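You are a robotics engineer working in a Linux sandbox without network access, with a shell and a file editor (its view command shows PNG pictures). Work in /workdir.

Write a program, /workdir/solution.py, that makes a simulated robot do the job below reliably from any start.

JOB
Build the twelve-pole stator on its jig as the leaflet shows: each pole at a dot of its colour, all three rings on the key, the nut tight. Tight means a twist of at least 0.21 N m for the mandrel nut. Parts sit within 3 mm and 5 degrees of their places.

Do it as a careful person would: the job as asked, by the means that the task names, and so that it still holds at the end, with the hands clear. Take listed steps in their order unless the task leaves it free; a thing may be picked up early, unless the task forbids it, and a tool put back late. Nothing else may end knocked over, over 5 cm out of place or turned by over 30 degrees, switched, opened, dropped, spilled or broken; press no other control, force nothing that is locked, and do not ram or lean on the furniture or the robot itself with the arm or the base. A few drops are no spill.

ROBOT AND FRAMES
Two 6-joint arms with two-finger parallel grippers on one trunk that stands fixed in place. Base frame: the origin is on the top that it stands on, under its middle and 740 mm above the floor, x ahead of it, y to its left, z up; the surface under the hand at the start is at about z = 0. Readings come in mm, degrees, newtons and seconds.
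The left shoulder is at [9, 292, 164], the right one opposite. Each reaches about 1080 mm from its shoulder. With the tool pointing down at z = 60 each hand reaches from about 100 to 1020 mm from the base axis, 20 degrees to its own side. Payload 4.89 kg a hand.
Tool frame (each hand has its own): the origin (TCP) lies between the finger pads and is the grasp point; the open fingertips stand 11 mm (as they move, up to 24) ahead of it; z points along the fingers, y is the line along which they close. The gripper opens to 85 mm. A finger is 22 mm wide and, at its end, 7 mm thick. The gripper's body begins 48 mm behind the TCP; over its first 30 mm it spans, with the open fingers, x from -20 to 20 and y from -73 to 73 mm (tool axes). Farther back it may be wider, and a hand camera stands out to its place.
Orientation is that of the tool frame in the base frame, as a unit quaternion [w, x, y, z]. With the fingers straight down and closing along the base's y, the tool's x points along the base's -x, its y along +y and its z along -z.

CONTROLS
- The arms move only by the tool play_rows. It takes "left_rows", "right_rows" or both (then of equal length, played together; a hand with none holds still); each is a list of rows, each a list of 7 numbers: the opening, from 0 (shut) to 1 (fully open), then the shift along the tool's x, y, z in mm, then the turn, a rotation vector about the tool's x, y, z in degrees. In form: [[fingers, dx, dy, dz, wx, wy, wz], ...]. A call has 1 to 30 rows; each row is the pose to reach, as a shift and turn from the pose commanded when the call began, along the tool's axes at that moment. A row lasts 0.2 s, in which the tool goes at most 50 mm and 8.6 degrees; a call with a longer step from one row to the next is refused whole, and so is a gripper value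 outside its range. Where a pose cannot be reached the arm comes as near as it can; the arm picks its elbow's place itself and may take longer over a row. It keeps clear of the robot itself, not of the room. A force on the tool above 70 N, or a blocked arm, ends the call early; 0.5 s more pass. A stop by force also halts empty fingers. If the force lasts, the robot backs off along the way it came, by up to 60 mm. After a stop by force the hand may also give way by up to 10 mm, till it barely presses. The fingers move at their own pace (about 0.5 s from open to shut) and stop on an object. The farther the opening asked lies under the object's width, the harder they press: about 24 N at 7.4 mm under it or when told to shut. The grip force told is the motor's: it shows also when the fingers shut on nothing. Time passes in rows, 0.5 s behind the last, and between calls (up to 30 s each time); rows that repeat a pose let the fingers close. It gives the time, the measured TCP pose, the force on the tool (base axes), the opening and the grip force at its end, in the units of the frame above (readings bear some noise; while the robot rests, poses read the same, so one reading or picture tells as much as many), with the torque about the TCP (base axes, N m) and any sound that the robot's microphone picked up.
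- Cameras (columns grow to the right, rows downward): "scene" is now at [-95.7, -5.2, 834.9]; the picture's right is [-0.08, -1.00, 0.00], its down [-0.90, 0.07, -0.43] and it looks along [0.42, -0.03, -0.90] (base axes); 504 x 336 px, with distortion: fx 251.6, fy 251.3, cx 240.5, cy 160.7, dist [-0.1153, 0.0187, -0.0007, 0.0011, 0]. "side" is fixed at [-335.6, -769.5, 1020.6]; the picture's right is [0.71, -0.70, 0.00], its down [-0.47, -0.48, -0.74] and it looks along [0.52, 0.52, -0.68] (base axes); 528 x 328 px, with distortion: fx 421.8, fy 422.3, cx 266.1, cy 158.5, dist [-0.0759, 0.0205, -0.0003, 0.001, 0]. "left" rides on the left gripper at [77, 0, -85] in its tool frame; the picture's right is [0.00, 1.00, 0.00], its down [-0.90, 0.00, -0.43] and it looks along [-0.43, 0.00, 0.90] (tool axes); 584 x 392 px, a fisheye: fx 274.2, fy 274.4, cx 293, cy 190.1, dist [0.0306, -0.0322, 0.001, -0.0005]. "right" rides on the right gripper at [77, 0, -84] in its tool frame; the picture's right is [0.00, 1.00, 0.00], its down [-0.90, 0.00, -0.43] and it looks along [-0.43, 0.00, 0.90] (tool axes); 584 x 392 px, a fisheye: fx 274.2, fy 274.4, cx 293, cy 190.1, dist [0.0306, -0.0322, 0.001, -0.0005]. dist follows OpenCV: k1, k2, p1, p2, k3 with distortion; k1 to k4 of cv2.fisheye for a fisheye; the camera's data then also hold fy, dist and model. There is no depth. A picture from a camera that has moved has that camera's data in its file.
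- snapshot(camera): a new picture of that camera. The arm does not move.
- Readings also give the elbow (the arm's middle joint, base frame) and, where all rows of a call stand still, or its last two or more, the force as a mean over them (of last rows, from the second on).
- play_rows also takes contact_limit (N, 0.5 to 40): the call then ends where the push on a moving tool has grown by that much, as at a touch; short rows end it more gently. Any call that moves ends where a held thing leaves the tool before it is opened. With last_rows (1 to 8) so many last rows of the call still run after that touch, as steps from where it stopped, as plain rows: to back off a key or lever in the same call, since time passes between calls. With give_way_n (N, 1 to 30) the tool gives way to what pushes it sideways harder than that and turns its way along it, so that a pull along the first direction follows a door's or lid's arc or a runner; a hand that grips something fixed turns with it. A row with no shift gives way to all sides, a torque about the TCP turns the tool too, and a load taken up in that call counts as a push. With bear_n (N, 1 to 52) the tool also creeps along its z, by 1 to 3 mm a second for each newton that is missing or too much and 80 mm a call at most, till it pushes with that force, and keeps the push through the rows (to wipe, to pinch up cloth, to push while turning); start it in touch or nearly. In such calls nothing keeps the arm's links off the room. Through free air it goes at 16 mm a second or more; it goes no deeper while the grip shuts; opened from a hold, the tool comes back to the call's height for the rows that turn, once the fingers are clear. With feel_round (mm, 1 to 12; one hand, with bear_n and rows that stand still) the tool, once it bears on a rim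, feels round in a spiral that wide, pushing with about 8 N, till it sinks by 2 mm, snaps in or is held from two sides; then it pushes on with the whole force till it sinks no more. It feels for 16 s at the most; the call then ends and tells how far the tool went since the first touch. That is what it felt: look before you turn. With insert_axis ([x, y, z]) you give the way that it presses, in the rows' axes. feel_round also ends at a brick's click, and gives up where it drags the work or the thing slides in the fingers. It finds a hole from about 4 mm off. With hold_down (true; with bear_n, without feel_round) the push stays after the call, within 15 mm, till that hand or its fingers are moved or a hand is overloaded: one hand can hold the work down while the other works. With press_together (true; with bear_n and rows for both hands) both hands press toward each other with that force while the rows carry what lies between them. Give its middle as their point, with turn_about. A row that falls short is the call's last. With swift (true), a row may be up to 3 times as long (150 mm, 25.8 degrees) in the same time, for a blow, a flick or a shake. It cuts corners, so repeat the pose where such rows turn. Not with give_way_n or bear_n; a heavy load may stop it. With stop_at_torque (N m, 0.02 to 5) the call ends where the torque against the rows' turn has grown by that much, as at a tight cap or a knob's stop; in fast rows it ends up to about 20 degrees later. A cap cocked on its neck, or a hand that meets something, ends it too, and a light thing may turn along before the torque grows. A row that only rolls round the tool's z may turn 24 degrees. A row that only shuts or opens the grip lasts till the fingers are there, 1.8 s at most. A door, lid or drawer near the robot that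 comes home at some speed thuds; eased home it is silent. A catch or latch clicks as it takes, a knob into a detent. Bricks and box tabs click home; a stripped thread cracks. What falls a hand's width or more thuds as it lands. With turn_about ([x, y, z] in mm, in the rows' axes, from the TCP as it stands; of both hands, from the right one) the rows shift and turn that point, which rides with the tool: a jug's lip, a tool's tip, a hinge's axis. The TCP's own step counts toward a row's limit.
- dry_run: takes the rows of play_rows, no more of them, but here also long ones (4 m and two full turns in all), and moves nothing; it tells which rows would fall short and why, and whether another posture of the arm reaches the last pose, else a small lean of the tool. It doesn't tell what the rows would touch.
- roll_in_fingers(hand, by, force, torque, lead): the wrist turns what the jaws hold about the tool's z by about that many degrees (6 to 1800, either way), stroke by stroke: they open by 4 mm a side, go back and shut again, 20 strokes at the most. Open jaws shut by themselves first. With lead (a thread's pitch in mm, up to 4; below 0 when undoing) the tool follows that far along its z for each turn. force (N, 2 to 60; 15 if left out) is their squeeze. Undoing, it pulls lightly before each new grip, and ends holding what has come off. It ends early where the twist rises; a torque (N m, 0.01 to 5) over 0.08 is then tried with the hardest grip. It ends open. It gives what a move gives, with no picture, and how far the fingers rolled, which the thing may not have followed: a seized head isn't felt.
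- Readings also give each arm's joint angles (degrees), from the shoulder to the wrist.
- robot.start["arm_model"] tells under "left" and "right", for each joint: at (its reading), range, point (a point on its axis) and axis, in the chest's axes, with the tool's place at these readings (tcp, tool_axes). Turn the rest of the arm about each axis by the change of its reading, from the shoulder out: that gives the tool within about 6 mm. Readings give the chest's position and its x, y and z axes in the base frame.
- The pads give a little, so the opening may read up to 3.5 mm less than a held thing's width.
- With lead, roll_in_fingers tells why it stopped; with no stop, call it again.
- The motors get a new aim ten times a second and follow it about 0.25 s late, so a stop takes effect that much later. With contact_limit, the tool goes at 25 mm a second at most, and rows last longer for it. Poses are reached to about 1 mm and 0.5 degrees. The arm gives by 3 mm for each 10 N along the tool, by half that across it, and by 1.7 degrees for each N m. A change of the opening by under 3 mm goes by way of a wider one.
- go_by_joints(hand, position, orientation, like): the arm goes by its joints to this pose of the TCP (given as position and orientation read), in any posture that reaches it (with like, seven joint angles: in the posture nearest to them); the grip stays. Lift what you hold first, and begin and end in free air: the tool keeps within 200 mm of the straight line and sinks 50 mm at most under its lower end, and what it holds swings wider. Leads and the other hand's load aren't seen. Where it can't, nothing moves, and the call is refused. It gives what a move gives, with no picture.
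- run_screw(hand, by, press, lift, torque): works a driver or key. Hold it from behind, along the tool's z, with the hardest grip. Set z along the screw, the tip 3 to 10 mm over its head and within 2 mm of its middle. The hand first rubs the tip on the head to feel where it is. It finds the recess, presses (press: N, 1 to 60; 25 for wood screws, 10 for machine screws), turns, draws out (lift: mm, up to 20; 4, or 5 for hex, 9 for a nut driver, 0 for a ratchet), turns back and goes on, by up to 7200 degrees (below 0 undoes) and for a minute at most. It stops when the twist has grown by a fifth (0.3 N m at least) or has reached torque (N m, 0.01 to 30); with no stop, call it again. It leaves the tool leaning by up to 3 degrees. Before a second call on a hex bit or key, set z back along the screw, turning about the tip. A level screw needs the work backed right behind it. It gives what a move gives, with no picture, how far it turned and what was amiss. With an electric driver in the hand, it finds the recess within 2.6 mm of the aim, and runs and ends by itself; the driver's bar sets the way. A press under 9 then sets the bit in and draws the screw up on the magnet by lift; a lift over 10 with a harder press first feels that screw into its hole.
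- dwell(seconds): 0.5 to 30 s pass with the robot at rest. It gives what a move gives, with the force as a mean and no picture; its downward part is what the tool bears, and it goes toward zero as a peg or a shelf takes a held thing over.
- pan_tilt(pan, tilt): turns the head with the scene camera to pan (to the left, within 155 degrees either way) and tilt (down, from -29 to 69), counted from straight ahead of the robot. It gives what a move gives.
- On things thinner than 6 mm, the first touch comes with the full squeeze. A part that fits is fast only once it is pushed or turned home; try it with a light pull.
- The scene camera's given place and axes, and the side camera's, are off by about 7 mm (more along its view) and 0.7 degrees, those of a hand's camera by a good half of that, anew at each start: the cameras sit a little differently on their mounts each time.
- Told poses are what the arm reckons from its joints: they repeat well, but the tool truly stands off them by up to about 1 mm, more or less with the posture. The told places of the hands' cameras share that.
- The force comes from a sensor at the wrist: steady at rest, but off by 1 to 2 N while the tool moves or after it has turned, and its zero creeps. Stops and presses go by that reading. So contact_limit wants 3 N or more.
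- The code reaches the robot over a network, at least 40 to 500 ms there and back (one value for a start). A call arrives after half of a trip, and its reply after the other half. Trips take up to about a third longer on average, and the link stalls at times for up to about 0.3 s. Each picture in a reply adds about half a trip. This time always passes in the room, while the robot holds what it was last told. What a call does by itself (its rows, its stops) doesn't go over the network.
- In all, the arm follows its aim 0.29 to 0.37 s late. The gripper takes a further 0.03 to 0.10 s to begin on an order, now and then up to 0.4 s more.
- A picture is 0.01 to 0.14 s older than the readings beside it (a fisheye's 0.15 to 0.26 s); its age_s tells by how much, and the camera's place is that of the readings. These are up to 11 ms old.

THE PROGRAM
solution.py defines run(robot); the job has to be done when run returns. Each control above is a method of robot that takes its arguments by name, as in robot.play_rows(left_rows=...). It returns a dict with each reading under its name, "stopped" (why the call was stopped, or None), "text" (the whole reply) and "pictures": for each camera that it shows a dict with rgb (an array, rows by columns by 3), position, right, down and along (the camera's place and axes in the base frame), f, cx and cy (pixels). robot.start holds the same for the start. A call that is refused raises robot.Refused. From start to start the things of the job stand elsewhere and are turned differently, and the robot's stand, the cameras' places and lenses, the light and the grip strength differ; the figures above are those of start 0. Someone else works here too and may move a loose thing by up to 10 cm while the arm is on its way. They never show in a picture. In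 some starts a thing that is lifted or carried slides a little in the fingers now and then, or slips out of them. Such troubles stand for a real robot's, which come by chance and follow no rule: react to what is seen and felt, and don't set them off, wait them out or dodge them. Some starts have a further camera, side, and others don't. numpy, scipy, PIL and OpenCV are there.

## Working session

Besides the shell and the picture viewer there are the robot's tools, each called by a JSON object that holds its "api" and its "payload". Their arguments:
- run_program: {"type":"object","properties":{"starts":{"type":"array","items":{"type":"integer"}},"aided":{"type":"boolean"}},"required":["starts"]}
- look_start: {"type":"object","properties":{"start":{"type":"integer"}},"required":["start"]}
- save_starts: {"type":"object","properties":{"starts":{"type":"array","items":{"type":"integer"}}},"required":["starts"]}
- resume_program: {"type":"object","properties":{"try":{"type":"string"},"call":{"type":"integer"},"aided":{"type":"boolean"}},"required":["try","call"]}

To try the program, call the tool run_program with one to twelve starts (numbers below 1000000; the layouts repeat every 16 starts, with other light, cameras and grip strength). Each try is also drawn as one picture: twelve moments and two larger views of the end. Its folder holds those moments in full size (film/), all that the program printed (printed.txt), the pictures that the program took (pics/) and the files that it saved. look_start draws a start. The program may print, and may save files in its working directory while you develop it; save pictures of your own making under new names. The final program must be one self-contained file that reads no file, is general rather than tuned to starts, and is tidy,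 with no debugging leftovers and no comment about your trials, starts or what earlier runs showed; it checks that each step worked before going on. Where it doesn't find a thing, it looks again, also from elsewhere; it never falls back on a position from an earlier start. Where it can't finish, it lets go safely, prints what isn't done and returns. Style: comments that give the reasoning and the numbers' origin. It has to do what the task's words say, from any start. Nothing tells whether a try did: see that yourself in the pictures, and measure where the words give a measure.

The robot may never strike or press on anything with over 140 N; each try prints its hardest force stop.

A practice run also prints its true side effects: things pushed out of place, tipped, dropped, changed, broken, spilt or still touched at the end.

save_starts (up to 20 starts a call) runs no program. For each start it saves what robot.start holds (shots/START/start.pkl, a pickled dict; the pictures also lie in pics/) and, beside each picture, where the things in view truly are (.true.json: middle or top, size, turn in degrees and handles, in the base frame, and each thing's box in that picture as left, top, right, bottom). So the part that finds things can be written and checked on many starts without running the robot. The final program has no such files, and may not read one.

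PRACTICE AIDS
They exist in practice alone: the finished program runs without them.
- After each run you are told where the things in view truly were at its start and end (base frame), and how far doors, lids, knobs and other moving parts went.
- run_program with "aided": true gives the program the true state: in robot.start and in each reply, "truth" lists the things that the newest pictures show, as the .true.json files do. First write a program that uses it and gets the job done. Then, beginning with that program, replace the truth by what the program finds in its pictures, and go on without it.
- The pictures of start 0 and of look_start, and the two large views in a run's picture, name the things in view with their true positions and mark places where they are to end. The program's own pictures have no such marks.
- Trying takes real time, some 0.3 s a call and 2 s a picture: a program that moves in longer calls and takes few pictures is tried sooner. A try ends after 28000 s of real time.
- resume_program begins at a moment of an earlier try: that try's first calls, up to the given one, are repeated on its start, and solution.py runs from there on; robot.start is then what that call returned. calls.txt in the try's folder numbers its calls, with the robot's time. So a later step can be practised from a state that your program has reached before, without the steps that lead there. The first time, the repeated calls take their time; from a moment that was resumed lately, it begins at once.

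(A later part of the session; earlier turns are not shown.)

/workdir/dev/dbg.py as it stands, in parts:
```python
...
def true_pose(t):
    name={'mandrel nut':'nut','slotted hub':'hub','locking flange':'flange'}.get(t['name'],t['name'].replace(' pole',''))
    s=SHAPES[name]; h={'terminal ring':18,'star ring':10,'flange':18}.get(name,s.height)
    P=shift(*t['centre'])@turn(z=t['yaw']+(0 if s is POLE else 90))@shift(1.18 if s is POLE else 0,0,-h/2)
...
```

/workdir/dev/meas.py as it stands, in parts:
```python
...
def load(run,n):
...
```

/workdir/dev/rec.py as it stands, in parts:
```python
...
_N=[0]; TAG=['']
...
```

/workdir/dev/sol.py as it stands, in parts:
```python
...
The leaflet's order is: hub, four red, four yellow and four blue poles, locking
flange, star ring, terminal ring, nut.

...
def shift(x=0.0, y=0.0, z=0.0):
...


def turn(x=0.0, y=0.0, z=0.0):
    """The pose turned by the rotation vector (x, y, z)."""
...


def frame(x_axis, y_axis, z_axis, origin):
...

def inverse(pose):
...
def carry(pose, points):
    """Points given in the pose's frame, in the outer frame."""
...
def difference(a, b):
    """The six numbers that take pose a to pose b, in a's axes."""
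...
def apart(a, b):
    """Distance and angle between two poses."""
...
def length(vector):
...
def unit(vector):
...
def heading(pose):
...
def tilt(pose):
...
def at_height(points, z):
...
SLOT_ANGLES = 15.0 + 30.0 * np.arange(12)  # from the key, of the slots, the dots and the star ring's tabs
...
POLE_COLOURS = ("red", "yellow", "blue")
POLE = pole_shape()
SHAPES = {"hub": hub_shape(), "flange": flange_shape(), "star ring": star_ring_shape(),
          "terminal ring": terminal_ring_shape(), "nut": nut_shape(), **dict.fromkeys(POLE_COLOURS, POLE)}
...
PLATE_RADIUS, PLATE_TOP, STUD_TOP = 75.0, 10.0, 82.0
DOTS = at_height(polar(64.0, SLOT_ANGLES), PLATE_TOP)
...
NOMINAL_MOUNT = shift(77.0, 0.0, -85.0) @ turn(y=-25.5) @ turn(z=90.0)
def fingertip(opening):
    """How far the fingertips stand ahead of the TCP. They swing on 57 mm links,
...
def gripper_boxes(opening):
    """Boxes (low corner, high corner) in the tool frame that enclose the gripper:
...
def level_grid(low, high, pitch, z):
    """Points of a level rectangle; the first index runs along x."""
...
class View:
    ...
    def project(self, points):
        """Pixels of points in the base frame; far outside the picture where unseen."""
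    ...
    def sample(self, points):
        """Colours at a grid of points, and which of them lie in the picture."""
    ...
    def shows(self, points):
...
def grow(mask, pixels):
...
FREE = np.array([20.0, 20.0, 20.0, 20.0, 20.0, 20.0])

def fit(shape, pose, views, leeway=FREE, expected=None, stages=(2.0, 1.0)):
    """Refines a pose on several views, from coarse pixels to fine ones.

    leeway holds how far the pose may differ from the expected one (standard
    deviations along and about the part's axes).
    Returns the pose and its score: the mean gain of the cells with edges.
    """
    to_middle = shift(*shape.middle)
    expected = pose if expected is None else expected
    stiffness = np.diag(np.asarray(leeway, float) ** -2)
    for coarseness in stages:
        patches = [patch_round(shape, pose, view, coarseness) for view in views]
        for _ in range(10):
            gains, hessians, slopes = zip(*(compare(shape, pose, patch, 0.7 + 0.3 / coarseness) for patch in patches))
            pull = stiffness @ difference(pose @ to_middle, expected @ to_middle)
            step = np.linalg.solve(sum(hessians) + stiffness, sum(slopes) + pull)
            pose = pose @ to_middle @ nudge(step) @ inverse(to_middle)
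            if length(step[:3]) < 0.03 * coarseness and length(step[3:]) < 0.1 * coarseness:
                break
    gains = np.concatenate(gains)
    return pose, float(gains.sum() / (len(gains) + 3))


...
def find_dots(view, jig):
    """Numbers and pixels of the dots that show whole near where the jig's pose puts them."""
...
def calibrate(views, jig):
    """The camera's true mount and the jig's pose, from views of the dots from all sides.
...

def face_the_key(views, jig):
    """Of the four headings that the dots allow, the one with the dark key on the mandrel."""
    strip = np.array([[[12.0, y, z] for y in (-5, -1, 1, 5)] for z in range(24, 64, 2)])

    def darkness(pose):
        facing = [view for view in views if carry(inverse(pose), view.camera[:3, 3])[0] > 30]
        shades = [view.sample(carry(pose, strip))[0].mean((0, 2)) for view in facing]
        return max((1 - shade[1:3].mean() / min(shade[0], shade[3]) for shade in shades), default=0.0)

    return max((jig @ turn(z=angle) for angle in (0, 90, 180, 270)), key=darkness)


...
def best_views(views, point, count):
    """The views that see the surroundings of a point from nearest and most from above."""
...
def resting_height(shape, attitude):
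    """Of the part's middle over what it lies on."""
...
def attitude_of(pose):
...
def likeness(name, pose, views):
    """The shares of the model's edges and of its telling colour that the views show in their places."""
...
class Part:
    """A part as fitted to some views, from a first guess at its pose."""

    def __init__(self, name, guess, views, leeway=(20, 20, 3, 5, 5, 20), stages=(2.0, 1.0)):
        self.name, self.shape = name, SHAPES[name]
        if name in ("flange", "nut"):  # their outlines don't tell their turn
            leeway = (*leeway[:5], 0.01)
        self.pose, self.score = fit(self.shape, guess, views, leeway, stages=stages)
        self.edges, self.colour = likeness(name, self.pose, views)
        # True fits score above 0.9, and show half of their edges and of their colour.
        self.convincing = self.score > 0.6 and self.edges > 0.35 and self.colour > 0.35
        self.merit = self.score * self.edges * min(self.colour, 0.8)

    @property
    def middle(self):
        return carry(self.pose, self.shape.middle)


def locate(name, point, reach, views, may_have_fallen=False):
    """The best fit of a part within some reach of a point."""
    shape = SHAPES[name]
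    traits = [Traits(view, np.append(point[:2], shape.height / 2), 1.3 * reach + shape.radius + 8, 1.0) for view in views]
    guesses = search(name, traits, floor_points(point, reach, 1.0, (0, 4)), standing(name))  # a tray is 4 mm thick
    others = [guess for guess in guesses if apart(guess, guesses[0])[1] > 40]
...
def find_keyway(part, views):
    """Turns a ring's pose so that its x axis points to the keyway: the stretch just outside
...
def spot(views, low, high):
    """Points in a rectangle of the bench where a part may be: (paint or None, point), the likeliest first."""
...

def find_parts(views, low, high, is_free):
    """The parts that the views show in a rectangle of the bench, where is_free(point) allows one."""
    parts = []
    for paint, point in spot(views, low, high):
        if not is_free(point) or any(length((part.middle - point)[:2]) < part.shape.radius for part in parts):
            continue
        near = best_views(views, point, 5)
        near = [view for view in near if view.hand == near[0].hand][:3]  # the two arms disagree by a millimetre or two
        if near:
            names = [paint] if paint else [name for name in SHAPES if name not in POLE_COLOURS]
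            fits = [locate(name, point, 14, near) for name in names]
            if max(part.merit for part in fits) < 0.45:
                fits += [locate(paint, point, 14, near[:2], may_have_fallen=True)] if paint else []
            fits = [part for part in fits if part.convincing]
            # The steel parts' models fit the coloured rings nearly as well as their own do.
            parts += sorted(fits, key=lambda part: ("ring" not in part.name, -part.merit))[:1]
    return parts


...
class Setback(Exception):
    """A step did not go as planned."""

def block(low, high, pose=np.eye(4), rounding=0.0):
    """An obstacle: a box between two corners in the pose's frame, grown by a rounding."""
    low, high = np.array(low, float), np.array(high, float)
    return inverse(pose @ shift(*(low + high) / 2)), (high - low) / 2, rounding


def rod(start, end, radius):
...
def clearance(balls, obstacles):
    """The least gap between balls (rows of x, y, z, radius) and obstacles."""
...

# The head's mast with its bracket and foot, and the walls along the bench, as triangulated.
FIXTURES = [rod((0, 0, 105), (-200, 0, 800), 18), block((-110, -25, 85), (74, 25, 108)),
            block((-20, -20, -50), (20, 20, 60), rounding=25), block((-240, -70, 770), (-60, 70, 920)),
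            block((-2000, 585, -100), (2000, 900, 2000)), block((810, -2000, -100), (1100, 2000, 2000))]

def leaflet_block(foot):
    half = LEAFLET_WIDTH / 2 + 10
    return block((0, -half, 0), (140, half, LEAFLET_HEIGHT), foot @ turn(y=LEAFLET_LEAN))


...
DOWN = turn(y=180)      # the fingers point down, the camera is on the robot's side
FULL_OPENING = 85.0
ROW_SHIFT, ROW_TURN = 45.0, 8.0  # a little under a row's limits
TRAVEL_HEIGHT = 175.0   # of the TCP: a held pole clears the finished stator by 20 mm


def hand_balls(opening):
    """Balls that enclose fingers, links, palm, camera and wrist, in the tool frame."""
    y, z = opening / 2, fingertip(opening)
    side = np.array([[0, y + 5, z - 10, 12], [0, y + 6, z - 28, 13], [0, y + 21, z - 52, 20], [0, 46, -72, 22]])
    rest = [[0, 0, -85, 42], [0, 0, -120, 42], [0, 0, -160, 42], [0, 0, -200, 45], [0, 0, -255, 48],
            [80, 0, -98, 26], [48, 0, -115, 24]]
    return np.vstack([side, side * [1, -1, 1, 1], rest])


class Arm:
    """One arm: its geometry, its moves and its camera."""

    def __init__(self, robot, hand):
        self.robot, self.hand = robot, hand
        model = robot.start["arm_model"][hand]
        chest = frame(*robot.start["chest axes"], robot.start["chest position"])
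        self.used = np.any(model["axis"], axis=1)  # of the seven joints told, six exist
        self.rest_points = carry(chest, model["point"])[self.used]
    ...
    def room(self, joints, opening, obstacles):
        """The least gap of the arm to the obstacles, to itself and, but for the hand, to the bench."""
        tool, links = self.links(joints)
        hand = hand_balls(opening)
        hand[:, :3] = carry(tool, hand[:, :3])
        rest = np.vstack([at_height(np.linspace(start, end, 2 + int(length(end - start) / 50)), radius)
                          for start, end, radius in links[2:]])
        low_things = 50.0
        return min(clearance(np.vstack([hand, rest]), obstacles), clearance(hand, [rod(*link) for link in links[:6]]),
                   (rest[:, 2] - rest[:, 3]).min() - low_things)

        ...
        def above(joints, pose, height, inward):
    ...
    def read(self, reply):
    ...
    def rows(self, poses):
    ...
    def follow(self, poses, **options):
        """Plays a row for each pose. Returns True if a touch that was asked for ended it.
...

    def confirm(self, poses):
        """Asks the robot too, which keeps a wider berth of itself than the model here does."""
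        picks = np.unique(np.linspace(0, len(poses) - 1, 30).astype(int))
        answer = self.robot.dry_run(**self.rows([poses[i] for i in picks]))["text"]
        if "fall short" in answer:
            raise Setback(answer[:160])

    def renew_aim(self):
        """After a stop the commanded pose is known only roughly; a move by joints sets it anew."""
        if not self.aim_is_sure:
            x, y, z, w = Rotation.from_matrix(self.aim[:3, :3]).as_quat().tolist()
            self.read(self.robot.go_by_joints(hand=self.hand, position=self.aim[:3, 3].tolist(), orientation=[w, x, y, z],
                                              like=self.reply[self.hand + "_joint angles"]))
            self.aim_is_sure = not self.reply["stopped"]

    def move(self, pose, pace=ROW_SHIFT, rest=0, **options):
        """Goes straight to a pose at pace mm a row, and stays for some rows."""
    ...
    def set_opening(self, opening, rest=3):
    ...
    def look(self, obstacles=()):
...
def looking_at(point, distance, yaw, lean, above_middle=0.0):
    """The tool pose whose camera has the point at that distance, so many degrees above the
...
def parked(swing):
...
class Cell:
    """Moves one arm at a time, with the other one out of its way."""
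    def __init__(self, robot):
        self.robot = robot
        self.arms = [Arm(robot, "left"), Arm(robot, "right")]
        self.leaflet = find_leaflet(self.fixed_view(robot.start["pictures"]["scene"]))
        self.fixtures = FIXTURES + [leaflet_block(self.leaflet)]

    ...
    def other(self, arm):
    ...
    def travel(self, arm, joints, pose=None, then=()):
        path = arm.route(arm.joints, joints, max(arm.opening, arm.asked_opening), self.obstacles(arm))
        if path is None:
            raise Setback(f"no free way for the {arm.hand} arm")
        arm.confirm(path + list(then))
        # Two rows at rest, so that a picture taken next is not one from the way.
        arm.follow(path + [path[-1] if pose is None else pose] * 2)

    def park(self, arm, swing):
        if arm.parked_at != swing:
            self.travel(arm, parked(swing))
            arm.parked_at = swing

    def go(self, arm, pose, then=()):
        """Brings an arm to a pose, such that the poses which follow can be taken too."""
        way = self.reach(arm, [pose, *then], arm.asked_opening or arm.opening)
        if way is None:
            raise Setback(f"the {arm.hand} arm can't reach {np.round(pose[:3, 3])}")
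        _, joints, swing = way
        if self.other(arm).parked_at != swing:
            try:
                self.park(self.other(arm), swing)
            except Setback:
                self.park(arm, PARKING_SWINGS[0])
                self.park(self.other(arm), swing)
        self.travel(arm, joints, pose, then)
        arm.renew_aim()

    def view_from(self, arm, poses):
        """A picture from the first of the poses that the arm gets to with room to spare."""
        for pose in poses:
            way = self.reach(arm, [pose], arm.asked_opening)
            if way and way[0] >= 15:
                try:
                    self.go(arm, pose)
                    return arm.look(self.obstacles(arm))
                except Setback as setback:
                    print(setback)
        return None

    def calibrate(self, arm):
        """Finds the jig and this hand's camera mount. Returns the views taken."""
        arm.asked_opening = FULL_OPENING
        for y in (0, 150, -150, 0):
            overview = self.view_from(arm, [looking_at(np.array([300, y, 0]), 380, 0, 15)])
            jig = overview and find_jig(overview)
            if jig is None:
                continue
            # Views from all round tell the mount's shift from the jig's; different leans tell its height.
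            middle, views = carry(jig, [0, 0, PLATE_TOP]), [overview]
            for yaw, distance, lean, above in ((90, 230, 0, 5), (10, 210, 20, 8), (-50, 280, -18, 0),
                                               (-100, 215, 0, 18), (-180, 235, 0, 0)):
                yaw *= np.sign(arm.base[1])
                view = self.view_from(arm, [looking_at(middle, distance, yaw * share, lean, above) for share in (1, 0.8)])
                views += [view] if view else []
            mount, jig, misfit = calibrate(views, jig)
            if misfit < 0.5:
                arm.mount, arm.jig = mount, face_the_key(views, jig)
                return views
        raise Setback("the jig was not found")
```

View /workdir/pics/a.png

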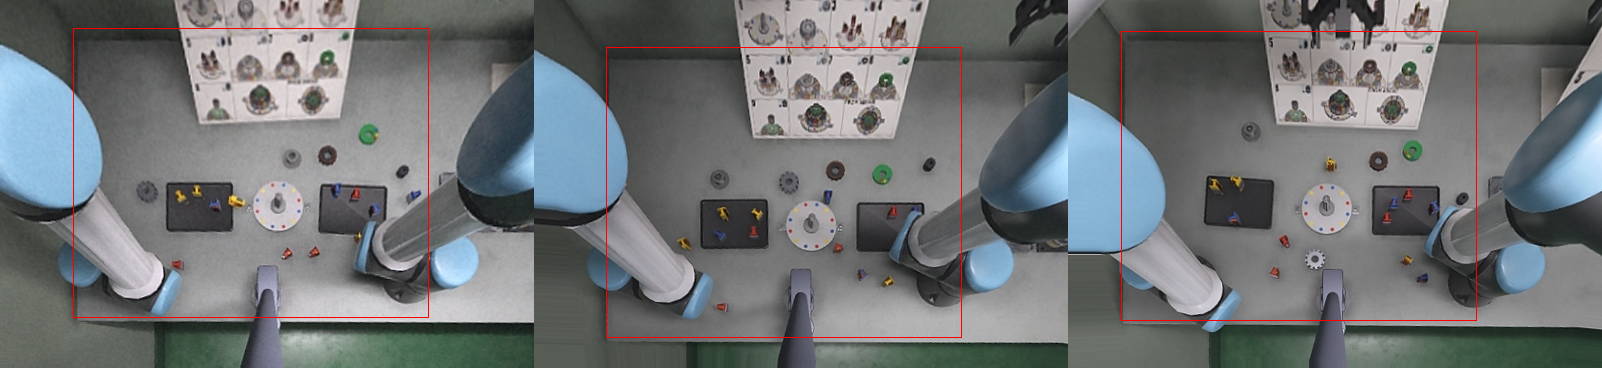

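```bash
cd /workdir/dev; python3 - <<'E'
p='src/f_arm.py'; s=open(p).read()
a=s.index("# The head's mast"); b=s.index("def leaflet_block")
s=s[:a]+'''def drum(radius, low, high, pose):
    """An upright cylinder, as a star of boxes."""
    half = 0.27 * radius
    return [block((-radius, -half, low), (radius, half, high), pose @ turn(z=angle)) for angle in range(0, 180, 30)]


# The head's mast with its bracket and foot, as triangulated.
MAST = [rod((0, 0, 105), (-200, 0, 800), 18), block((-110, -25, 85), (74, 25, 108)),
        block((-20, -20, -50), (20, 20, 60), rounding=25), block((-240, -70, 770), (-60, 70, 920))]


def walls(jig):
    """The jig is bolted to the bench, 615 mm from the wall on the left and 500 mm from the one behind."""
    place = shift(*jig[:2, 3])
    return [block((-2000, 612, -100), (2000, 900, 2000), place), block((497, -2000, -100), (800, 2000, 2000), place)]


'''+s[b:]
a=s.index("def hand_balls"); b=s.index("class Arm")
s=s[:a]+'''def finger_points(opening):
    """Points all over the fingers and their links, in the tool frame."""
    boxes = gripper_boxes(opening)[:-1]
    shares = np.array(list(itertools.product(np.linspace(0, 1, 4), np.linspace(0, 1, 3), np.linspace(0, 1, 4))))
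    return (boxes[:, :1] + shares * (boxes[:, 1:] - boxes[:, :1])).reshape(-1, 3)


def hand_balls(tool, opening):
    """Balls that stand for fingers, palm, wrist and camera."""
    rest = np.array([[0, 0, -90, 42], [0, 0, -120, 42], [0, 0, -160, 42], [0, 0, -200, 45], [0, 0, -255, 48],
                     [80, 0, -98, 26], [48, 0, -115, 24]])
    balls = np.vstack([at_height(finger_points(opening), 0), rest])
    return np.column_stack([carry(tool, balls[:, :3]), balls[:, 3]])


'''+s[b:]
s=s.replace("""        hand = hand_balls(opening)
        hand[:, :3] = carry(tool, hand[:, :3])
""","""        hand = hand_balls(tool, opening)
""")
s=s.replace("TRAVEL_HEIGHT = 175.0   # of the TCP: a held pole clears the finished stator by 20 mm","TRAVEL_HEIGHT = 160.0   # of the TCP: a held pole clears the mandrel by 20 mm")
open(p,'w').write(s)

p='src/g_cell.py'; s=open(p).read()
s=s.replace("self.fixtures = FIXTURES + [leaflet_block(self.leaflet)]","self.fixtures = MAST + [leaflet_block(self.leaflet)]\n        self.jig = None")
s=s.replace("""                continue
            # Views from all round""","""                continue
            if self.jig is None:
                self.fixtures += walls(jig)
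            self.jig = jig
            # Views from all round""")
s=s.replace("""            way = self.reach(arm, [pose], arm.asked_opening)
            if way and way[0] >= 15:""","""            if self.jig is not None and clearance(hand_balls(pose, arm.asked_opening), drum(30, 0, 95, self.jig)) < 10:
                continue  # too near the finished stack's top
            way = self.reach(arm, [pose], arm.asked_opening)
            if way and way[0] >= 15:""")
s=s.replace("""                arm.mount, arm.jig = mount, face_the_key(views, jig)
""","""                self.jig = face_the_key(views, jig)
                arm.mount, arm.jig = mount, self.jig
""")
s=s.replace("""                except Setback as setback:
                    print(setback)
        return None
""","""                except Unreachable:
                    continue
        return None
""")
s=s.replace('raise Setback(f"no free way','raise Unreachable(f"no free way').replace('raise Setback(f"the {arm.hand} arm can','raise Unreachable(f"the {arm.hand} arm can').replace("            except Setback:\n","            except Unreachable:\n")
open(p,'w').write(s)
p='src/f_arm.py'; s=open(p).read()
s=s.replace('''def block(''','''class Unreachable(Setback):
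    """A move was not begun, since the arm can't make it."""


def block(''',1).replace("raise Setback(answer[:160])","raise Unreachable(answer)")
open(p,'w').write(s)

p='src/e_parts.py'; s=open(p).read()
a=s.index("def find_parts")
s=s[:a]+'''def identify(paint, point, views):
    """The part at a spotted point, or None."""
    near = best_views(views, point, 5)
    for hand in dict.fromkeys(view.hand for view in near):  # one arm's views at a time: the two differ by up to 2 mm
        own = [view for view in near if view.hand == hand][:3]
        if paint:
            fits = [locate(paint, point, 14, own)]
            fits += [] if fits[0].convincing else [locate(paint, point, 14, own[:2], may_have_fallen=True)]
        else:
            fits = [locate(name, point, 10, own) for name in SHAPES if name not in POLE_COLOURS]
        fits = [part for part in fits if part.convincing]
        if fits:
            # The steel parts' models fit the coloured rings nearly as well as their own do.
            return max(fits, key=lambda part: ("ring" in part.name, part.merit))
    return None


def find_parts(views, low, high, is_free):
    """The parts that the views show in a rectangle of the bench, where is_free(point) allows one."""
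    parts, tried = [], []
    for paint, point in spot(views, low, high):
        known = [length((part.middle - point)[:2]) < part.shape.radius for part in parts]
        known += [other == paint and length(place - point) < 8 for other, place in tried]
        if is_free(point) and not any(known):
            tried.append((paint, point))
            part = identify(paint, point, views)
            parts += [part] if part else []
    return parts


'''
s=s.replace('''    @property
    def middle(self):
        return carry(self.pose, self.shape.middle)
''','''    @property
    def middle(self):
        return carry(self.pose, self.shape.middle)

    def blocks(self):
        """The part as obstacles."""
        if self.shape is POLE:
            return [block((-10.3, -11.3, 0), (10.3, 11.3, 41.4), self.pose), block((-16, -12, 7), (14, 12, 28), self.pose)]
        return drum(self.shape.corners[:, 0].max(), 0, max(self.shape.height, 18), self.pose)  # 18: the terminal posts
''')
open(p,'w').write(s)
E
cat > src/h_grips.py <<'E'
# ---------------------------------------------------------------- grips

ALL_ROUND = range(0, 360, 15)
# Where the pads can press on a part: the turns of the closing line from its y axis, the
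# width, and the line of contact as x, lowest and highest z; then the z that the pads must
# stay above. Only a part's first hold leaves room for building it in.
HOLDS = {
    "hub": [(range(0, 360, 30), 58.0, 0, 5, 20, 1)],                              # on the teeth
    "flange": [(ALL_ROUND, 33.8, 0, 9, 16.7, 7), (ALL_ROUND, 56.8, 0, 0, 3.5, -9)],  # on the boss, on the rim
    "star ring": [(ALL_ROUND, 54.0, 0, 1.8, 8.4, 1.5)],                           # above the tabs
    "terminal ring": [(ALL_ROUND, 57.0, 0, 1.5, 8, 1)],
    "nut": [(ALL_ROUND, 30.0, 0, 10, 21.5, 4)],                                   # on the head
    **dict.fromkeys(POLE_COLOURS, [((90, 270), 20.6, 0, 32.4, 41.4, 29),          # on the flanges, above the steel
                                   ((90, 270), 30.0, -1.2, 9, 27, 2),             # on dovetail and shoe
                                   ((0, 180), 25.0, 9.5, 7.5, 27.5, 2),           # on the shoe's edges
                                   ((0, 180), 23.0, 8.0, 25, 41, 2)])}            # on the outer flange's edges
STEEPEST = 61.0  # the hand's lean from upright at which its body nears the bench


def slant(tool):
    return 180.0 - tilt(tool)


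class Grip:
    """A way to hold a part. pose is the tool's in the part's frame."""

    def __init__(self, pose, width, opening, fit_to_build, cost):
        self.pose, self.width, self.opening, self.fit_to_build, self.cost = pose, width, opening, fit_to_build, cost

    def tilt_when_set_down(self):
        """How far from upright the part stays if the hand leans as much as it may."""
        return max(0.0, slant(self.pose) - STEEPEST)


class Clutter:
    """Where views show sharp edges round a part: low things without a model, such as a tray's rim."""
    HEIGHT, REACH = 13.0, 90

    def __init__(self, part, views):
        self.corner = part.middle[:2] - self.REACH
        grid = level_grid(self.corner, self.corner + 2 * self.REACH, 1.0, 9.0)
        edges = np.full(grid.shape[:2], np.inf, np.float32)
        for view in views:
            shade = np.log(view.sample(grid)[0].mean(-1).clip(0) + 15)
            sharp = np.abs(cv2.GaussianBlur(shade, (0, 0), 1) - cv2.GaussianBlur(shade, (0, 0), 2))
            outline = np.zeros(grid.shape[:2], np.uint8)
            eye, corners = view.camera[:3, 3], carry(part.pose, part.shape.corners)
            cast = eye + (corners - eye) * (9.0 - eye[2]) / (corners[:, 2:] - eye[2])
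            cv2.fillConvexPoly(outline, cv2.convexHull((cast[:, :2] - self.corner)[:, ::-1].astype(np.int32)), 1)
            clear = ~grow(outline | ~view.shows(grid), 3)
            edges = np.where(clear, np.minimum(edges, ndimage.maximum_filter(sharp * clear, 7)), edges)
        self.edges = np.clip(np.where(np.isfinite(edges), edges, 0) / 0.03 - 0.5, 0, 1)

    def under(self, points):
        low = points[points[:, 2] < self.HEIGHT]
        return ndimage.map_coordinates(self.edges, (low[:, :2] - self.corner).T, order=0).max(initial=0.0)


def pad_placings(part):
    """Tool poses on each hold, from all sides and as deep as the bench allows,
    with the hold's rank and width and the length of the contact."""
    bench = carry(part.pose, part.shape.corners)[:, 2].min() + 1.0
    for rank, (angles, width, x, low, high, lowest) in enumerate(HOLDS[part.name]):
        line, tip = np.linspace([x, 0, low], [x, 0, high], 21), fingertip(width)
        corners = np.array(list(itertools.product((-11, 11), (-width / 2 - 9, width / 2 + 9), [tip])))
        for angle, lean in itertools.product(angles, range(-180, 180, 15)):
            attitude = turn(z=angle) @ DOWN @ turn(y=lean)
            steepness = np.cos(np.radians(slant(part.pose @ attitude)))
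            for aside in (0, -7, 7) if steepness > np.cos(np.radians(STEEPEST)) else ():
                pose = shift(*line.mean(0)) @ attitude @ shift(aside, 0, max((high - low) / 2, 3.0) - tip)
                too_deep = [0.0, (bench - carry(part.pose @ pose, corners)[:, 2].min()) / steepness]
                if abs(lean) < 80:
                    too_deep.append((lowest - carry(pose, corners)[:, 2].min()) / np.cos(np.radians(lean)))
                pose = pose @ shift(z=-max(too_deep))
                on_pad = carry(inverse(pose), line)
                contact = (high - low) * np.mean((np.abs(on_pad[:, 0]) < 11) & (on_pad[:, 2] < tip + 0.1))
                if contact > 3.0 and (abs(lean) < 80 or rank > 0 or part.shape is not POLE):
                    yield pose, rank, width, contact - abs(aside) / 7


def grips(part, obstacles, clutter=None):
    """The grips on a part that leave the hand clear of the obstacles, best first."""
    near = [obstacle for obstacle in obstacles if clearance(at_height(part.middle[None], 0), [obstacle]) < 200]
    near.append(block((-2000, -2000, -100), (2000, 2000, -8)))  # only keeps the hand's body off the bench
    found = []
    for pose, rank, width, contact in pad_placings(part):
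        tool = part.pose @ pose
        for spare in (11.0, 6.0):
            balls = hand_balls(tool, width + spare)
            gap = clearance(balls, near)
            if gap > 4:
                break
        # A pole must go deep into its slot before it is let go, and the nut is turned about the tool's axis.
        steepest = 16 if part.shape is POLE or part.name == "flange" else 1 if part.name == "nut" else 31
        grip = Grip(pose, width, width + spare, rank == 0 and slant(pose) < steepest, 0.0)
        grip.cost = ((slant(tool) / 40) ** 2 + (min(slant(pose), STEEPEST) / 40) ** 2 + slant(pose) / 60
                     + grip.tilt_when_set_down() / 6 + 12 / contact + 6 / np.clip(gap, 0.1, 8) + 6 / spare
                     + 4 * (not grip.fit_to_build) + (3 * clutter.under(balls) if clutter else 0))
        found += [grip] if gap > 1.5 else []
    return sorted(found, key=lambda grip: grip.cost)


E
cat > src/i_bench.py <<'E'
# ---------------------------------------------------------------- the loose parts

HOVER = 42.0      # the open fingers wait this far back from their grip, above any part
TOUCH = 6.0       # N; well above the force sensor's error
CREEP = 1.5       # mm a row: the arm's lag then adds some 8 N to a touch


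class Bench:
    """Knows where the loose parts are, picks them up and sets them down."""

    def __init__(self, cell):
        self.cell, self.parts, self.built, self.views = cell, [], [], []
        self.held = None  # arm, part and grip

    def blocks(self, but=None):
        """The jig and the parts as obstacles."""
        jig = self.cell.jig
        return (drum(PLATE_RADIUS, 0, PLATE_TOP, jig) + drum(22.6, 0, 18, jig) + drum(12, 0, STUD_TOP, jig)
                + [box for part in self.parts + self.built if part is not but for box in part.blocks()])

    def may_hold_a_part(self, point):
        """The next job's kit begins 440 mm to the right of the jig."""
        feet = [rod(arm.base * [1, 1, 0], arm.base, 70) for arm in self.cell.arms]
        taken = self.cell.fixtures + feet + drum(22.6, 0, 18, self.cell.jig) + [b for p in self.built for b in p.blocks()]
        return clearance(np.array([[*point[:2], 15, 0]]), taken) > 3 and point[1] > self.cell.jig[1, 3] - 470

    # Looking

    def overview(self, arm, point, turned_by=0):
        """A view of some 400 mm of the bench round a point."""
        arm.asked_opening = FULL_OPENING
        outward = np.degrees(np.arctan2(*(point - arm.base)[1::-1])) + turned_by
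        return self.cell.view_from(arm, [looking_at(point * [1, 1, 0], distance, outward + yaw, lean, 12)
                                         for distance in (330, 400) for lean in (10, 0, -10) for yaw in (0, 40, -40)])

    def survey(self, arm, turned_by=0):
        """Each arm looks at the far bench on its own side, and at the near bench round the other arm."""
        side = np.sign(arm.base[1])
        for x, y in ((430, 60), (420, 320), (250, 200), (90, -120), (150, -330)):
            view = self.overview(arm, np.array([x, y * side, 0.0]), turned_by)
            self.views += [view] if view else []

    def take_stock(self, views, low=(-100, -520), high=(660, 540)):
        found = find_parts(views, low, high, self.may_hold_a_part)
        self.parts = found + [old for old in self.parts
                              if all(length(old.middle - new.middle) > 25 for new in found)]

    def arms_for(self, point):
        """The arm that reaches a point more easily comes first; neither reaches near its own foot."""
        return sorted(self.cell.arms, key=lambda arm: abs(length((point - arm.base)[:2]) - 500))

    def search_round(self, point):
        """Takes stock as far round a point as a thing may have been moved."""
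        arm = self.arms_for(point)[0]
        views = [view for view in (self.overview(arm, point, angle) for angle in (35, -35)) if view]
        if views:
            self.take_stock(views, point[:2] - 140, point[:2] + 140)

    def find(self, name):
        """A part of that name; the whole bench is searched again if none is known."""
        for turned_by in (None, 45, -45):
            if turned_by is not None:
                self.views = []
                for arm in self.cell.arms:
                    self.survey(arm, turned_by)
                self.take_stock(self.views)
            parts = [part for part in self.parts if part.name == name]
            if parts:
                return max(parts, key=lambda part: part.merit - part.failures)
        raise Setback(f"no {name} in sight")

    def close_view(self, arm, part, views):
        """A close view from another side than those so far. The part is kept out of the hand's shadow."""
        arm.asked_opening, point = FULL_OPENING, part.middle
        outward = np.degrees(np.arctan2(*(point - arm.base)[1::-1]))
        screens = self.cell.obstacles(arm) + self.blocks(but=part)

        def is_useful(pose):
            eye = carry(pose, NOMINAL_MOUNT[:3, 3])
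            sight = np.column_stack([np.linspace(point, eye, 12), np.linspace(22, 0, 12)])[3:]
            return (clearance(sight, screens) > 0
                    and all(unit(eye - point) @ unit(view.camera[:3, 3] - point) < 0.94 for view in views))  # 20 degrees

        poses = (looking_at(point, distance, outward + yaw, lean, 10) for distance in (160, 210, 280)
                 for lean in (-6, -20) for yaw in (45, -45, 0, 90, -90, 135, -135))
        return self.cell.view_from(arm, filter(is_useful, poses))

    def inspect(self, arm, part):
        """Locates a part closely with one hand's camera. Returns it with the views."""
        views = []
        for _ in range(4):
            view = self.close_view(arm, part, views)
            if view is None:
                break
            views.append(view)
            if len(views) < 2:
                continue
            found = locate(part.name, part.middle, 12, views, may_have_fallen=True)
            if not found.convincing or not all(found.shows_in(view) for view in views):
                self.parts.remove(part)
                self.search_round(part.middle)
                raise Setback("it is not where it was")
            found = found.refitted(views)
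            if part.name in (*POLE_COLOURS, "nut") or tilt(found.pose) > 45 or find_keyway(found, views):
                part.pose = found.pose
                return views
        raise Unreachable("it can't be seen well enough")

    # Handling

    def plans(self, part, arms, seats, clutter=None):
        """Arms and grips with which a part can be picked up, and then built in or else set down."""
        for grip in grips(part, self.cell.fixtures + self.blocks(but=part), clutter):
            tool = part.pose @ grip.pose
            for arm in arms:
                if self.cell.reach(arm, [tool @ shift(z=-back) for back in (HOVER, HOVER / 2, 0)], grip.opening):
                    goals = [arm.jig @ seat @ grip.pose for seat in seats]
                    if not grip.fit_to_build or any(self.cell.reach(arm, [shift(z=75) @ goal, goal], grip.width) for goal in goals):
                        yield arm, grip

    def pick_up(self, part, seats):
        first = next(self.plans(part, self.arms_for(part.middle), seats), None)
        arm = first[0] if first else self.arms_for(part.middle)[0]
        for arm in (arm, self.cell.other(arm)):
            try:
                views = self.inspect(arm, part)
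            except Unreachable:
                continue
            plans = self.plans(part, [arm], seats, Clutter(part, views))
            for _, grip in itertools.islice(plans, part.failures, part.failures + 25):
                tool = part.pose @ grip.pose
                arm.asked_opening = grip.opening
                try:
                    self.cell.go(arm, tool @ shift(z=-HOVER), [tool @ shift(z=-HOVER / 2), tool])
                except Unreachable:
                    continue
                return self.grasp(arm, part, grip, views)
        part.failures += 1
        raise Setback("no grip on it is in reach")

    def grasp(self, arm, part, grip, views):
        view = arm.look(self.cell.obstacles(arm))
        found = part.refitted(views + [view])
        if not found.shows_in(view) or length(found.middle - part.middle) > 2.5:
            raise Setback("it has moved")
        part.pose = found.pose
        part.failures += 1  # so that another grip is tried, should this one fail
        tool = part.pose @ grip.pose
        arm.move(tool @ shift(z=-HOVER / 2), pace=5, contact_limit=TOUCH)
        if arm.move(tool, pace=2.5, rest=2, contact_limit=TOUCH):
            raise Setback("a finger met something")
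        arm.set_opening(0)
        if abs(arm.opening - grip.width) > 3.0:
            arm.set_opening(grip.opening)
            raise Setback(f"the fingers shut to {arm.opening:.1f} mm, not {grip.width:.1f} mm")
        # The pads centre and square the part between them; along them it stays where it was.
        missed = difference(tool, arm.pose)
        grip.pose, grip.width = grip.pose @ shift(missed[0], 0, missed[2]), arm.opening
        self.parts.remove(part)
        self.held = arm, part, grip
        arm.move(shift(z=8) @ arm.aim, pace=4)
        arm.move(arm.aim @ shift(z=8 - HOVER), pace=15)

    def feel_held(self):
        arm, _, grip = self.held
        if abs(arm.opening - grip.width) > 4.0:
            raise Setback("it has slipped from the fingers")

    def see_held(self, view):
        """Corrects the grip if the part has slid between the pads. Returns by how much, in mm and degrees."""
        self.feel_held()
        arm, part, grip = self.held
        expected = view.tool @ inverse(grip.pose)
        found = Part(part.name, expected, [view], (4, 0.5, 4, 0.5, 10, 0.5), axes=attitude_of(grip.pose))
        log('held', difference(shift(*carry(expected,part.shape.middle))@attitude_of(view.tool), shift(*found.middle)@attitude_of(found.pose@grip.pose)), np.array([found.score, found.edges, found.colour]))
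        return 0, 0

    def free_spots(self, near):
        """Plain places on the bench with room all round, nearest first."""
        spots = level_grid((140, -380), (480, 380), 20, 0).reshape(-1, 3)
        obstacles = self.cell.fixtures + self.blocks()
        for point in sorted(spots, key=lambda point: length(point - near)):
            if clearance(np.array([[*point[:2], 10, 0]]), obstacles) > 62:
                area = point + level_grid((-36, -36), (36, 36), 1.5, 0)
                for view in best_views(self.views, point, 1):
                    shade = cv2.GaussianBlur(np.log(view.sample(area)[0].mean(-1).clip(0) + 15), (0, 0), 1)
                    if view.shows(area).all() and np.abs(shade - cv2.GaussianBlur(shade, (0, 0), 2)).max() < 0.04:
                        yield point

    def set_down(self):
        """Stands the held part on a free spot, as upright as the grip allows."""
        arm, part, grip = self.held
        toward_hand = -grip.pose[:3, 2]
        lean = turn(*unit(np.cross(toward_hand, [0, 0, 1]) + 1e-6 * grip.pose[:3, 1]) * grip.tilt_when_set_down())
        obstacles = self.blocks() + [block((-2000, -2000, -100), (2000, 2000, -10))]
        for point, yaw in itertools.product(itertools.islice(self.free_spots(arm.pose[:3, 3]), 0, 60, 2), range(0, 360, 30)):
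            attitude = turn(z=heading(arm.pose) - heading(lean @ grip.pose) + yaw) @ lean
            pose = shift(*point[:2], resting_height(part.shape, attitude)) @ attitude @ shift(*-part.shape.middle)
            tool = pose @ grip.pose
            way = [shift(z=60) @ tool, tool, shift(z=5) @ tool @ shift(z=-HOVER)]
            reach = self.cell.reach(arm, way, grip.opening)
            if not reach or reach[0] < 15 or clearance(hand_balls(tool, grip.opening), obstacles) < 8:
                continue
            try:
                self.cell.go(arm, way[0], way[1:])
            except Unreachable:
                continue
            self.feel_held()
            if arm.move(shift(z=12) @ tool, pace=5, contact_limit=TOUCH):
                arm.move(way[0])
                continue
            arm.move(shift(z=-3) @ tool, pace=1.0, contact_limit=3)
            arm.set_opening(grip.width + 11)
            self.held, part.pose, part.failures = None, pose, 0
            self.parts.append(part)
            arm.move(way[2], pace=12)
            return
        raise Setback("there is no place to set it down")


E
cat > src/j_job.py <<'E'
# ---------------------------------------------------------------- building the stator

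HUB_TOP, KEY_TOP = 38.0, 71.0
POLE_SEATS = [turn(z=angle) @ shift(39.7, 0, 10.3) for angle in SLOT_ANGLES]
# The leaflet's steps: each part with its places in the jig's frame. The parts stack up on the mandrel's collar.
STEPS = {"hub": [shift(z=18)], **{colour: POLE_SEATS[i::3] for i, colour in enumerate(POLE_COLOURS)},
         "flange": [shift(z=HUB_TOP)], "star ring": [shift(z=55)], "terminal ring": [shift(z=64)], "nut": [shift(z=72)]}
ATTEMPTS = 8


class Job:
    def __init__(self, robot):
        self.robot = robot
        self.cell = Cell(robot)
        self.bench = Bench(self.cell)
        self.to_do = {name: list(seats) for name, seats in STEPS.items()}

    def build(self):
        for arm in self.cell.arms:
            self.bench.views += self.cell.calibrate(arm)
            self.bench.survey(arm)
        self.bench.take_stock(self.bench.views)
        for name, seats in self.to_do.items():
            while seats:
                self.install(name, seats)

    def install(self, name, seats):
        for _ in range(ATTEMPTS):
            part = self.bench.find(name)
            try:
                self.bench.pick_up(part, seats)
                arm, _, grip = self.bench.held
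                if not grip.fit_to_build:
                    self.bench.set_down()
                    continue
                number, seat = self.bring_over(seats)
                if name in POLE_COLOURS:
                    self.slide_in_pole(seat)
                elif name == "nut":
                    self.screw_on_nut(seat)
                else:
                    self.slide_on_ring(seat)
                part.pose = seat
                self.check_by_sight(arm, part)
                self.bench.built.append(part)
                del seats[number]
                return
            except Setback as setback:
                print(f"{name}: {setback}")
                self.recover()
        raise Setback(f"gave up on the {name}")

    def recover(self):
        """Backs the working hand out and frees it."""
        for arm in self.cell.arms:
            if arm.pose[2, 3] < 110:
                arm.move(arm.aim @ shift(z=-30), pace=10)
        if self.bench.held:
            arm, _, grip = self.bench.held
            if arm.opening < 3:
                self.bench.held = None
                self.bench.search_round(arm.pose[:3, 3])
            else:
                self.bench.set_down()

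    def bring_over(self, seats):
        """Carries the held part over one of its seats. Returns which, and its pose as seen from there."""
        arm, part, grip = self.bench.held
        underside = 58.0 if part.shape is POLE else STUD_TOP + 8  # above the poles, or the stud
        goals = [arm.jig @ seat @ grip.pose for seat in seats]
        for number in np.argsort([apart(arm.pose, goal)[1] for goal in goals]):
            try:
                self.cell.go(arm, shift(z=underside - seats[number][2, 3]) @ goals[number], [goals[number]])
            except Unreachable:
                continue
            view = arm.look()
            self.bench.see_held(view)
            return number, jig_seen_in(view, arm.jig) @ seats[number]
        raise Setback("its seat is out of reach")

    def lower(self, pose, pace=CREEP):
        """Moves the held part to a pose, or till it touches. Returns how far above the pose it ends."""
        arm, _, grip = self.bench.held
        touched = arm.move(pose @ grip.pose, pace=pace, rest=2, contact_limit=TOUCH)
        self.bench.feel_held()
        log('  lower', touched, pose[2,3].round(1), difference(pose, arm.pose @ inverse(grip.pose)), arm.force, arm.opening)
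        return (arm.pose @ inverse(grip.pose))[2, 3] - pose[2, 3]

    def let_go(self, spare):
        arm, _, grip = self.bench.held
        arm.set_opening(grip.width + spare)
        self.bench.held = None

    def slide_in_pole(self, seat):
        arm, _, grip = self.bench.held
        # The inner pad is wider than the gap between the neighbours, so it has to stay above them.
        pads = carry(grip.pose, finger_points(grip.width))[:, 2].min()
        release = POLE.height - pads + 1.5
        # Held outward, the pole's inner flange passes the hub's edge; the slot's mouth then draws it in.
        for outward, aside in ((0.9, 0), (1.4, 1.3), (1.4, -1.3), (0, 0), (2.4, 0), (1.4, 2.6), (1.4, -2.6)):
            if (self.lower(seat @ shift(outward, aside, 32), pace=4) < 2
                    and self.lower(seat @ shift(outward, aside, 14)) < 2
                    and self.lower(seat @ shift(outward / 2, aside, release)) < 2):
                break
            arm.move(shift(z=14) @ arm.aim, pace=5)
        else:
            raise Setback("it doesn't go into its slot")
        self.let_go(4.0)
        # With a narrow opening, both fingertips press on the tops of the flanges.
        narrow = 12.0
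        upright = seat @ turn(z=heading(grip.pose) + 180) @ DOWN
        pressing = shift(z=POLE.height + fingertip(narrow)) @ upright
        arm.move(shift(z=release + 4) @ arm.aim, pace=8)
        arm.asked_opening = narrow
        arm.move(shift(z=release + 5) @ pressing, rest=2)
        self.press(arm, pressing)

    def press(self, arm, pressing):
        """Pushes a part home, and checks that it then stands as high as it should."""
        arm.move(shift(z=-3) @ pressing, pace=CREEP, rest=2, contact_limit=12)
        proud = arm.pose[2, 3] - pressing[2, 3]
        log('  press', round(proud, 1), arm.force)
        arm.move(shift(z=35) @ pressing, pace=20)
        if abs(proud) > 2:
            raise Setback(f"it stands {proud:.1f} mm off its height")

    def slide_on_ring(self, seat):
        arm, part, grip = self.bench.held
        over_key = KEY_TOP - seat[2, 3]
        for angle in (0, 7, -7, 14, -14):
            if (self.lower(seat @ turn(z=angle) @ shift(z=over_key + 4), pace=4) < 2
                    and self.lower(seat @ turn(z=angle) @ shift(z=over_key - 6)) < 2):
                break
            arm.move(shift(z=6) @ arm.aim, pace=5)
        else:
            raise Setback("it doesn't go over the key")
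        self.lower(seat @ turn(z=angle) @ shift(z=min(4, over_key - 6)), pace=3)
        proud = self.lower(seat @ turn(z=angle) @ shift(z=-2)) - 2
        if proud > 2:
            raise Setback(f"it jams {proud:.1f} mm above its seat")
        self.let_go(4.0 if part.name == "flange" else 9.0)  # the flange's boss lies between the poles
        arm.move(shift(z=STUD_TOP + 5 - seat[2, 3]) @ arm.aim, pace=15)

    def screw_on_nut(self, seat):
        arm, part, grip = self.bench.held
        self.lower(seat @ shift(z=13), pace=3)
        self.lower(seat, pace=1)
        log('NUT', arm.reply['text'])
        raise SystemExit

    def check_by_sight(self, arm, part):
        arm.asked_opening = FULL_OPENING
        outward = np.degrees(np.arctan2(*(part.middle - arm.base)[1::-1]))
        view = self.cell.view_from(arm, [looking_at(part.middle, 180, yaw, 5, 10) for yaw in (heading(arm.pose) + 180, outward)])
        found = Part(part.name, part.pose, [view], (3, 3, 0.5, 0.5, 0.5, 5))
        log('  sight', difference(part.pose, found.pose), np.array([found.score, found.edges, found.colour]))


def run(robot):
    job = Job(robot)
    try:
        job.build()
    except Setback as setback:
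        print(setback)
    except SystemExit:
        pass
E
python3 - <<'E'
p='src/e_parts.py'; s=open(p).read()
s=s.replace("""leeway=(20, 20, 3, 5, 5, 20), stages=(2.0, 1.0)):
        self.name, self.shape = name, SHAPES[name]""","""leeway=(20, 20, 3, 5, 5, 20), **options):
        self.name, self.shape, self.failures = name, SHAPES[name], 0""").replace("leeway, stages=stages)","leeway, **options)")
s=s.replace('''    def blocks(self):''','''    def shows_in(self, view):
        """False if the view has the part's place in sight, but not the part."""
        return view.shows(carry(self.pose, self.shape.corners)[None]).mean() < 0.5 or min(likeness(self.name, self.pose, [view])) > 0.27

    def refitted(self, views):
        """A closer fit. A part that is nearly upright stands flat."""
        if tilt(self.pose) > 2.5:
            return Part(self.name, self.pose, views, FREE, stages=(1.0,))
        flat = shift(*self.middle) @ turn(z=heading(self.pose)) @ shift(*-self.shape.middle)
        return Part(self.name, flat, views, (20, 20, 3, 0.05, 0.05, 20), stages=(1.0,))

    def blocks(self):''')
open(p,'w').write(s)
p='src/c_view.py'; s=open(p).read()
s=s.replace("expected=None, stages=(2.0, 1.0)):","expected=None, stages=(2.0, 1.0), axes=np.eye(4)):")
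s=s.replace("deviations along and about the part's axes).","deviations along and about the axes, which are given in the part's frame).")
s=s.replace("    stiffness = np.diag(np.asarray(leeway, float) ** -2)\n","    both = np.kron(np.eye(2), axes[:3, :3])\n    stiffness = both @ np.diag(np.asarray(leeway, float) ** -2) @ both.T\n")
open(p,'w').write(s)
p='src/d_jig.py'; s=open(p).read()
s=s.replace('''def face_the_key''','''def jig_seen_in(view, jig):
    """The jig's pose by the dots in one view. That takes out the arm's error in this posture."""
    numbers, pixels = find_dots(view, jig)
    if len(numbers) < 3:
        log('  dots', len(numbers))
        return jig

    def misfit(offset):
        return np.append(view.project(carry(shift(*offset) @ jig, DOTS[numbers])) - pixels, offset / 2)

    offset = least_squares(misfit, np.zeros(2), loss="soft_l1", f_scale=0.5).x
    log('  dots', len(numbers), offset)
    return shift(*offset) @ jig if length(offset) < 2.5 else jig


def face_the_key''')
open(p,'w').write(s)
p='src/f_arm.py'; s=open(p).read()
a=s.index("    def confirm"); b=s.index("    def renew_aim")
s=s[:a]+'''    def confirm(self, poses):
        """Asks the robot too, which keeps a wider berth of itself than the model here does."""
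        answer = self.robot.dry_run(**self.rows(poses))["text"]
        if "fall short" in answer:
            log('  unreachable', poses[-1][:3,3], answer[:150])
            raise Unreachable(answer)

'''+s[b:]
open(p,'w').write(s)
p='src/g_cell.py'; s=open(p).read()
a=s.index("        arm.confirm(path"); b=s.index("    def park(")
s=s[:a]+'''        path += [path[-1] if pose is None else pose] * 2  # at rest, so that a picture taken next is not one from the way
        for first in range(0, len(path), 20):
            arm.confirm(path[first:first + 20] + list(then if first + 20 >= len(path) else ()))
            arm.follow(path[first:first + 20])

'''+s[b:]
open(p,'w').write(s)
p='rec.py'; s=open(p).read()
s+='''
def _wrap(cls,name,after=None):
    f=getattr(cls,name)
    def g(self,*a,**k):
        old=TAG[0]; TAG[0]={'calibrate':'cal'}.get(name,name)
        try: r=f(self,*a,**k)
        finally: TAG[0]=old
        if after: after(self,r,*a)
        return r
    setattr(cls,name,g)
_CALLS=[0]
def _truth(arm,p):
    T=arm.reply.get('truth')
    if not T: return ''
    t=min(T,key=lambda t:length(t['centre']-p.middle)); return f"true {t['name']} {t['centre']} y{t['yaw']} t{t['tilt']}"
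_wrap(Cell,'calibrate',lambda s,r,arm:(_pk.dump((arm.mount,arm.jig),open(f'mount_{arm.hand}.pkl','wb')),log(arm.hand,difference(NOMINAL_MOUNT,arm.mount),arm.jig[:3,3],round(heading(arm.jig),2))))
_wrap(Bench,'survey'); _wrap(Bench,'search_round'); _wrap(Job,'bring_over')
_wrap(Job,'check_by_sight',lambda s,r,arm,p:log('  placed',p.middle,round(heading(p.pose)),_truth(arm,p)))
_wrap(Bench,'take_stock',lambda s,r,*a:log('stock',len(s.parts),'; '.join(f'{p.name[:4]} {p.middle[0]:.0f},{p.middle[1]:.0f} t{tilt(p.pose):.0f} m{p.merit:.1f}' for p in s.parts)))
_wrap(Bench,'inspect',lambda s,r,arm,p:log(f'INSPECT v{_N[0]} c{_CALLS[0]} cpu{_time.process_time():.0f}',arm.hand,p.name,p.middle,round(heading(p.pose)),round(tilt(p.pose)),_truth(arm,p)))
_wrap(Bench,'grasp',lambda s,r,arm,p,g,v:log(f'  grasp c{_CALLS[0]}',g.pose[:3,3],'slant',round(slant(g.pose)),round(slant(arm.pose)),g.width,g.opening,g.fit_to_build,round(g.cost,1)))
_wrap(Bench,'set_down',lambda s,r:log(f'  set down c{_CALLS[0]}',s.parts[-1].middle))
_print=print
def log(*a): _print(*a,file=_LOG,flush=True)
def print(*a): log(f'PRINT v{_N[0]} c{_CALLS[0]}',*a); _print(*[str(x)[:130] for x in a])
class _Count:
    def __init__(s,r): s._r=r
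    def __getattr__(s,n):
        f=getattr(s._r,n)
        if n in('start','Refused'): return f
        def g(*a,**k):
            _CALLS[0]+=1; r=f(*a,**k); t=r.get('text','')
            if 'heard' in t: log('   HEARD',_CALLS[0],t[t.index('heard'):][:60].split(chr(10))[0])
            return r
        return g
_run=run
def run(robot): _run(_Count(robot)); log('END cpu',round(_time.process_time()))
'''
open(p,'w').write(s)
E
cat > mk.sh <<'E'
#!/bin/sh
cd /workdir/dev; cat src/*.py > sol.py; cat sol.py rec.py > ../solution.py; echo "log=print" >> sol.py
E
sh mk.sh; cat > tg.py <<'E'
from dbg import *
import json
class R: pass
def setup(s):
    r=R(); r.start=pickle.load(open(f'../shots/{s}/start.pkl','rb')); j=Job(r); c=j.cell
    c.jig=shift(*{2:(225,-30),13:(225,-30),8:(275,20),10:(275,20),15:(275,20)}.get(s,(275,-30)))@turn(z=180); c.fixtures+=walls(c.jig)
    for a in c.arms: a.jig=c.jig; a.joints=parked(10.); a.parked_at=10.
    th={}
    for f in glob.glob(f'../shots/{s}/pics/*.true.json'):
        for t in json.load(open(f))['things']: th[(t['name'],tuple(t['centre']))]=t
    for t in th.values():
        p=Part.__new__(Part); p.name,p.pose=true_pose(t); p.shape=SHAPES[p.name]; p.failures=0
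        if t['tilt']>30: p.pose=shift(283.5,92.9,20)@turn(z=84)@turn(y=56)@shift(z=-20.7)
        j.bench.parts.append(p)
    return j
if __name__=='__main__':
  for s in map(int,sys.argv[1:]):
    j=setup(s); b=j.bench; t0=time.time()
    for p in b.parts:
        t=time.time(); pl=next(b.plans(p,b.arms_for(p.middle),STEPS[p.name]),None)
        if pl is None: print(s,p.name,p.middle,'NONE',round(time.time()-t,1)); continue
        a,g=pl
        if slant(g.pose)>1 or not g.fit_to_build or g.opening-g.width<10 or time.time()-t>5: print(s,p.name,p.middle,a.hand,g.pose[:3,3],round(slant(g.pose)),round(slant(p.pose@g.pose)),g.width,g.opening,g.fit_to_build,round(g.cost,1),round(time.time()-t,1))
    print(s,'time',round(time.time()-t0))
E
export OMP_NUM_THREADS=1; python3 tg.py 0 1 2 3 4 5 6 7 & python3 tg.py 8 9 10 11 12 13 14 15 > /tmp/o2; wait; cat /tmp/o2
```

```text
0 yellow [283.5  92.9  20. ] right [-0.08  0.   34.09] 30 26 25.0 36.0 False 7.5 0.2
0 red [126.8  -55.86  21.  ] left [ 0.   12.25 55.56] 15 15 20.6 31.6 True 3.6 0.4
0 time 5
1 time 6
2 time 6
3 time 5
4 time 7
5 time 6
6 yellow [354.87 214.33  25.  ] left [-0.   -0.   56.95] 0 0 20.6 26.6 True 3.5 0.4
6 time 7
7 time 5
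8 time 5
9 time 5
10 time 5
11 red [ 194.83 -219.86   25.  ] left [-0.   -0.   56.95] 0 0 20.6 26.6 True 3.6 0.4
11 blue [57.55 86.04 21.  ] right [ 9.5 -0.  31.8] 0 0 25.0 36.0 False 5.9 0.2
11 time 5
12 red [118.85  44.75  21.  ] right [ -0.   -12.25  55.56] 15 15 20.6 31.6 True 3.8 0.5
12 time 6
13 flange [97.  -2.   8.5] left [ 1.37  5.11 32.59] 15 15 33.8 44.8 True 3.5 1.3
13 time 9
14 time 5
15 time 5
```

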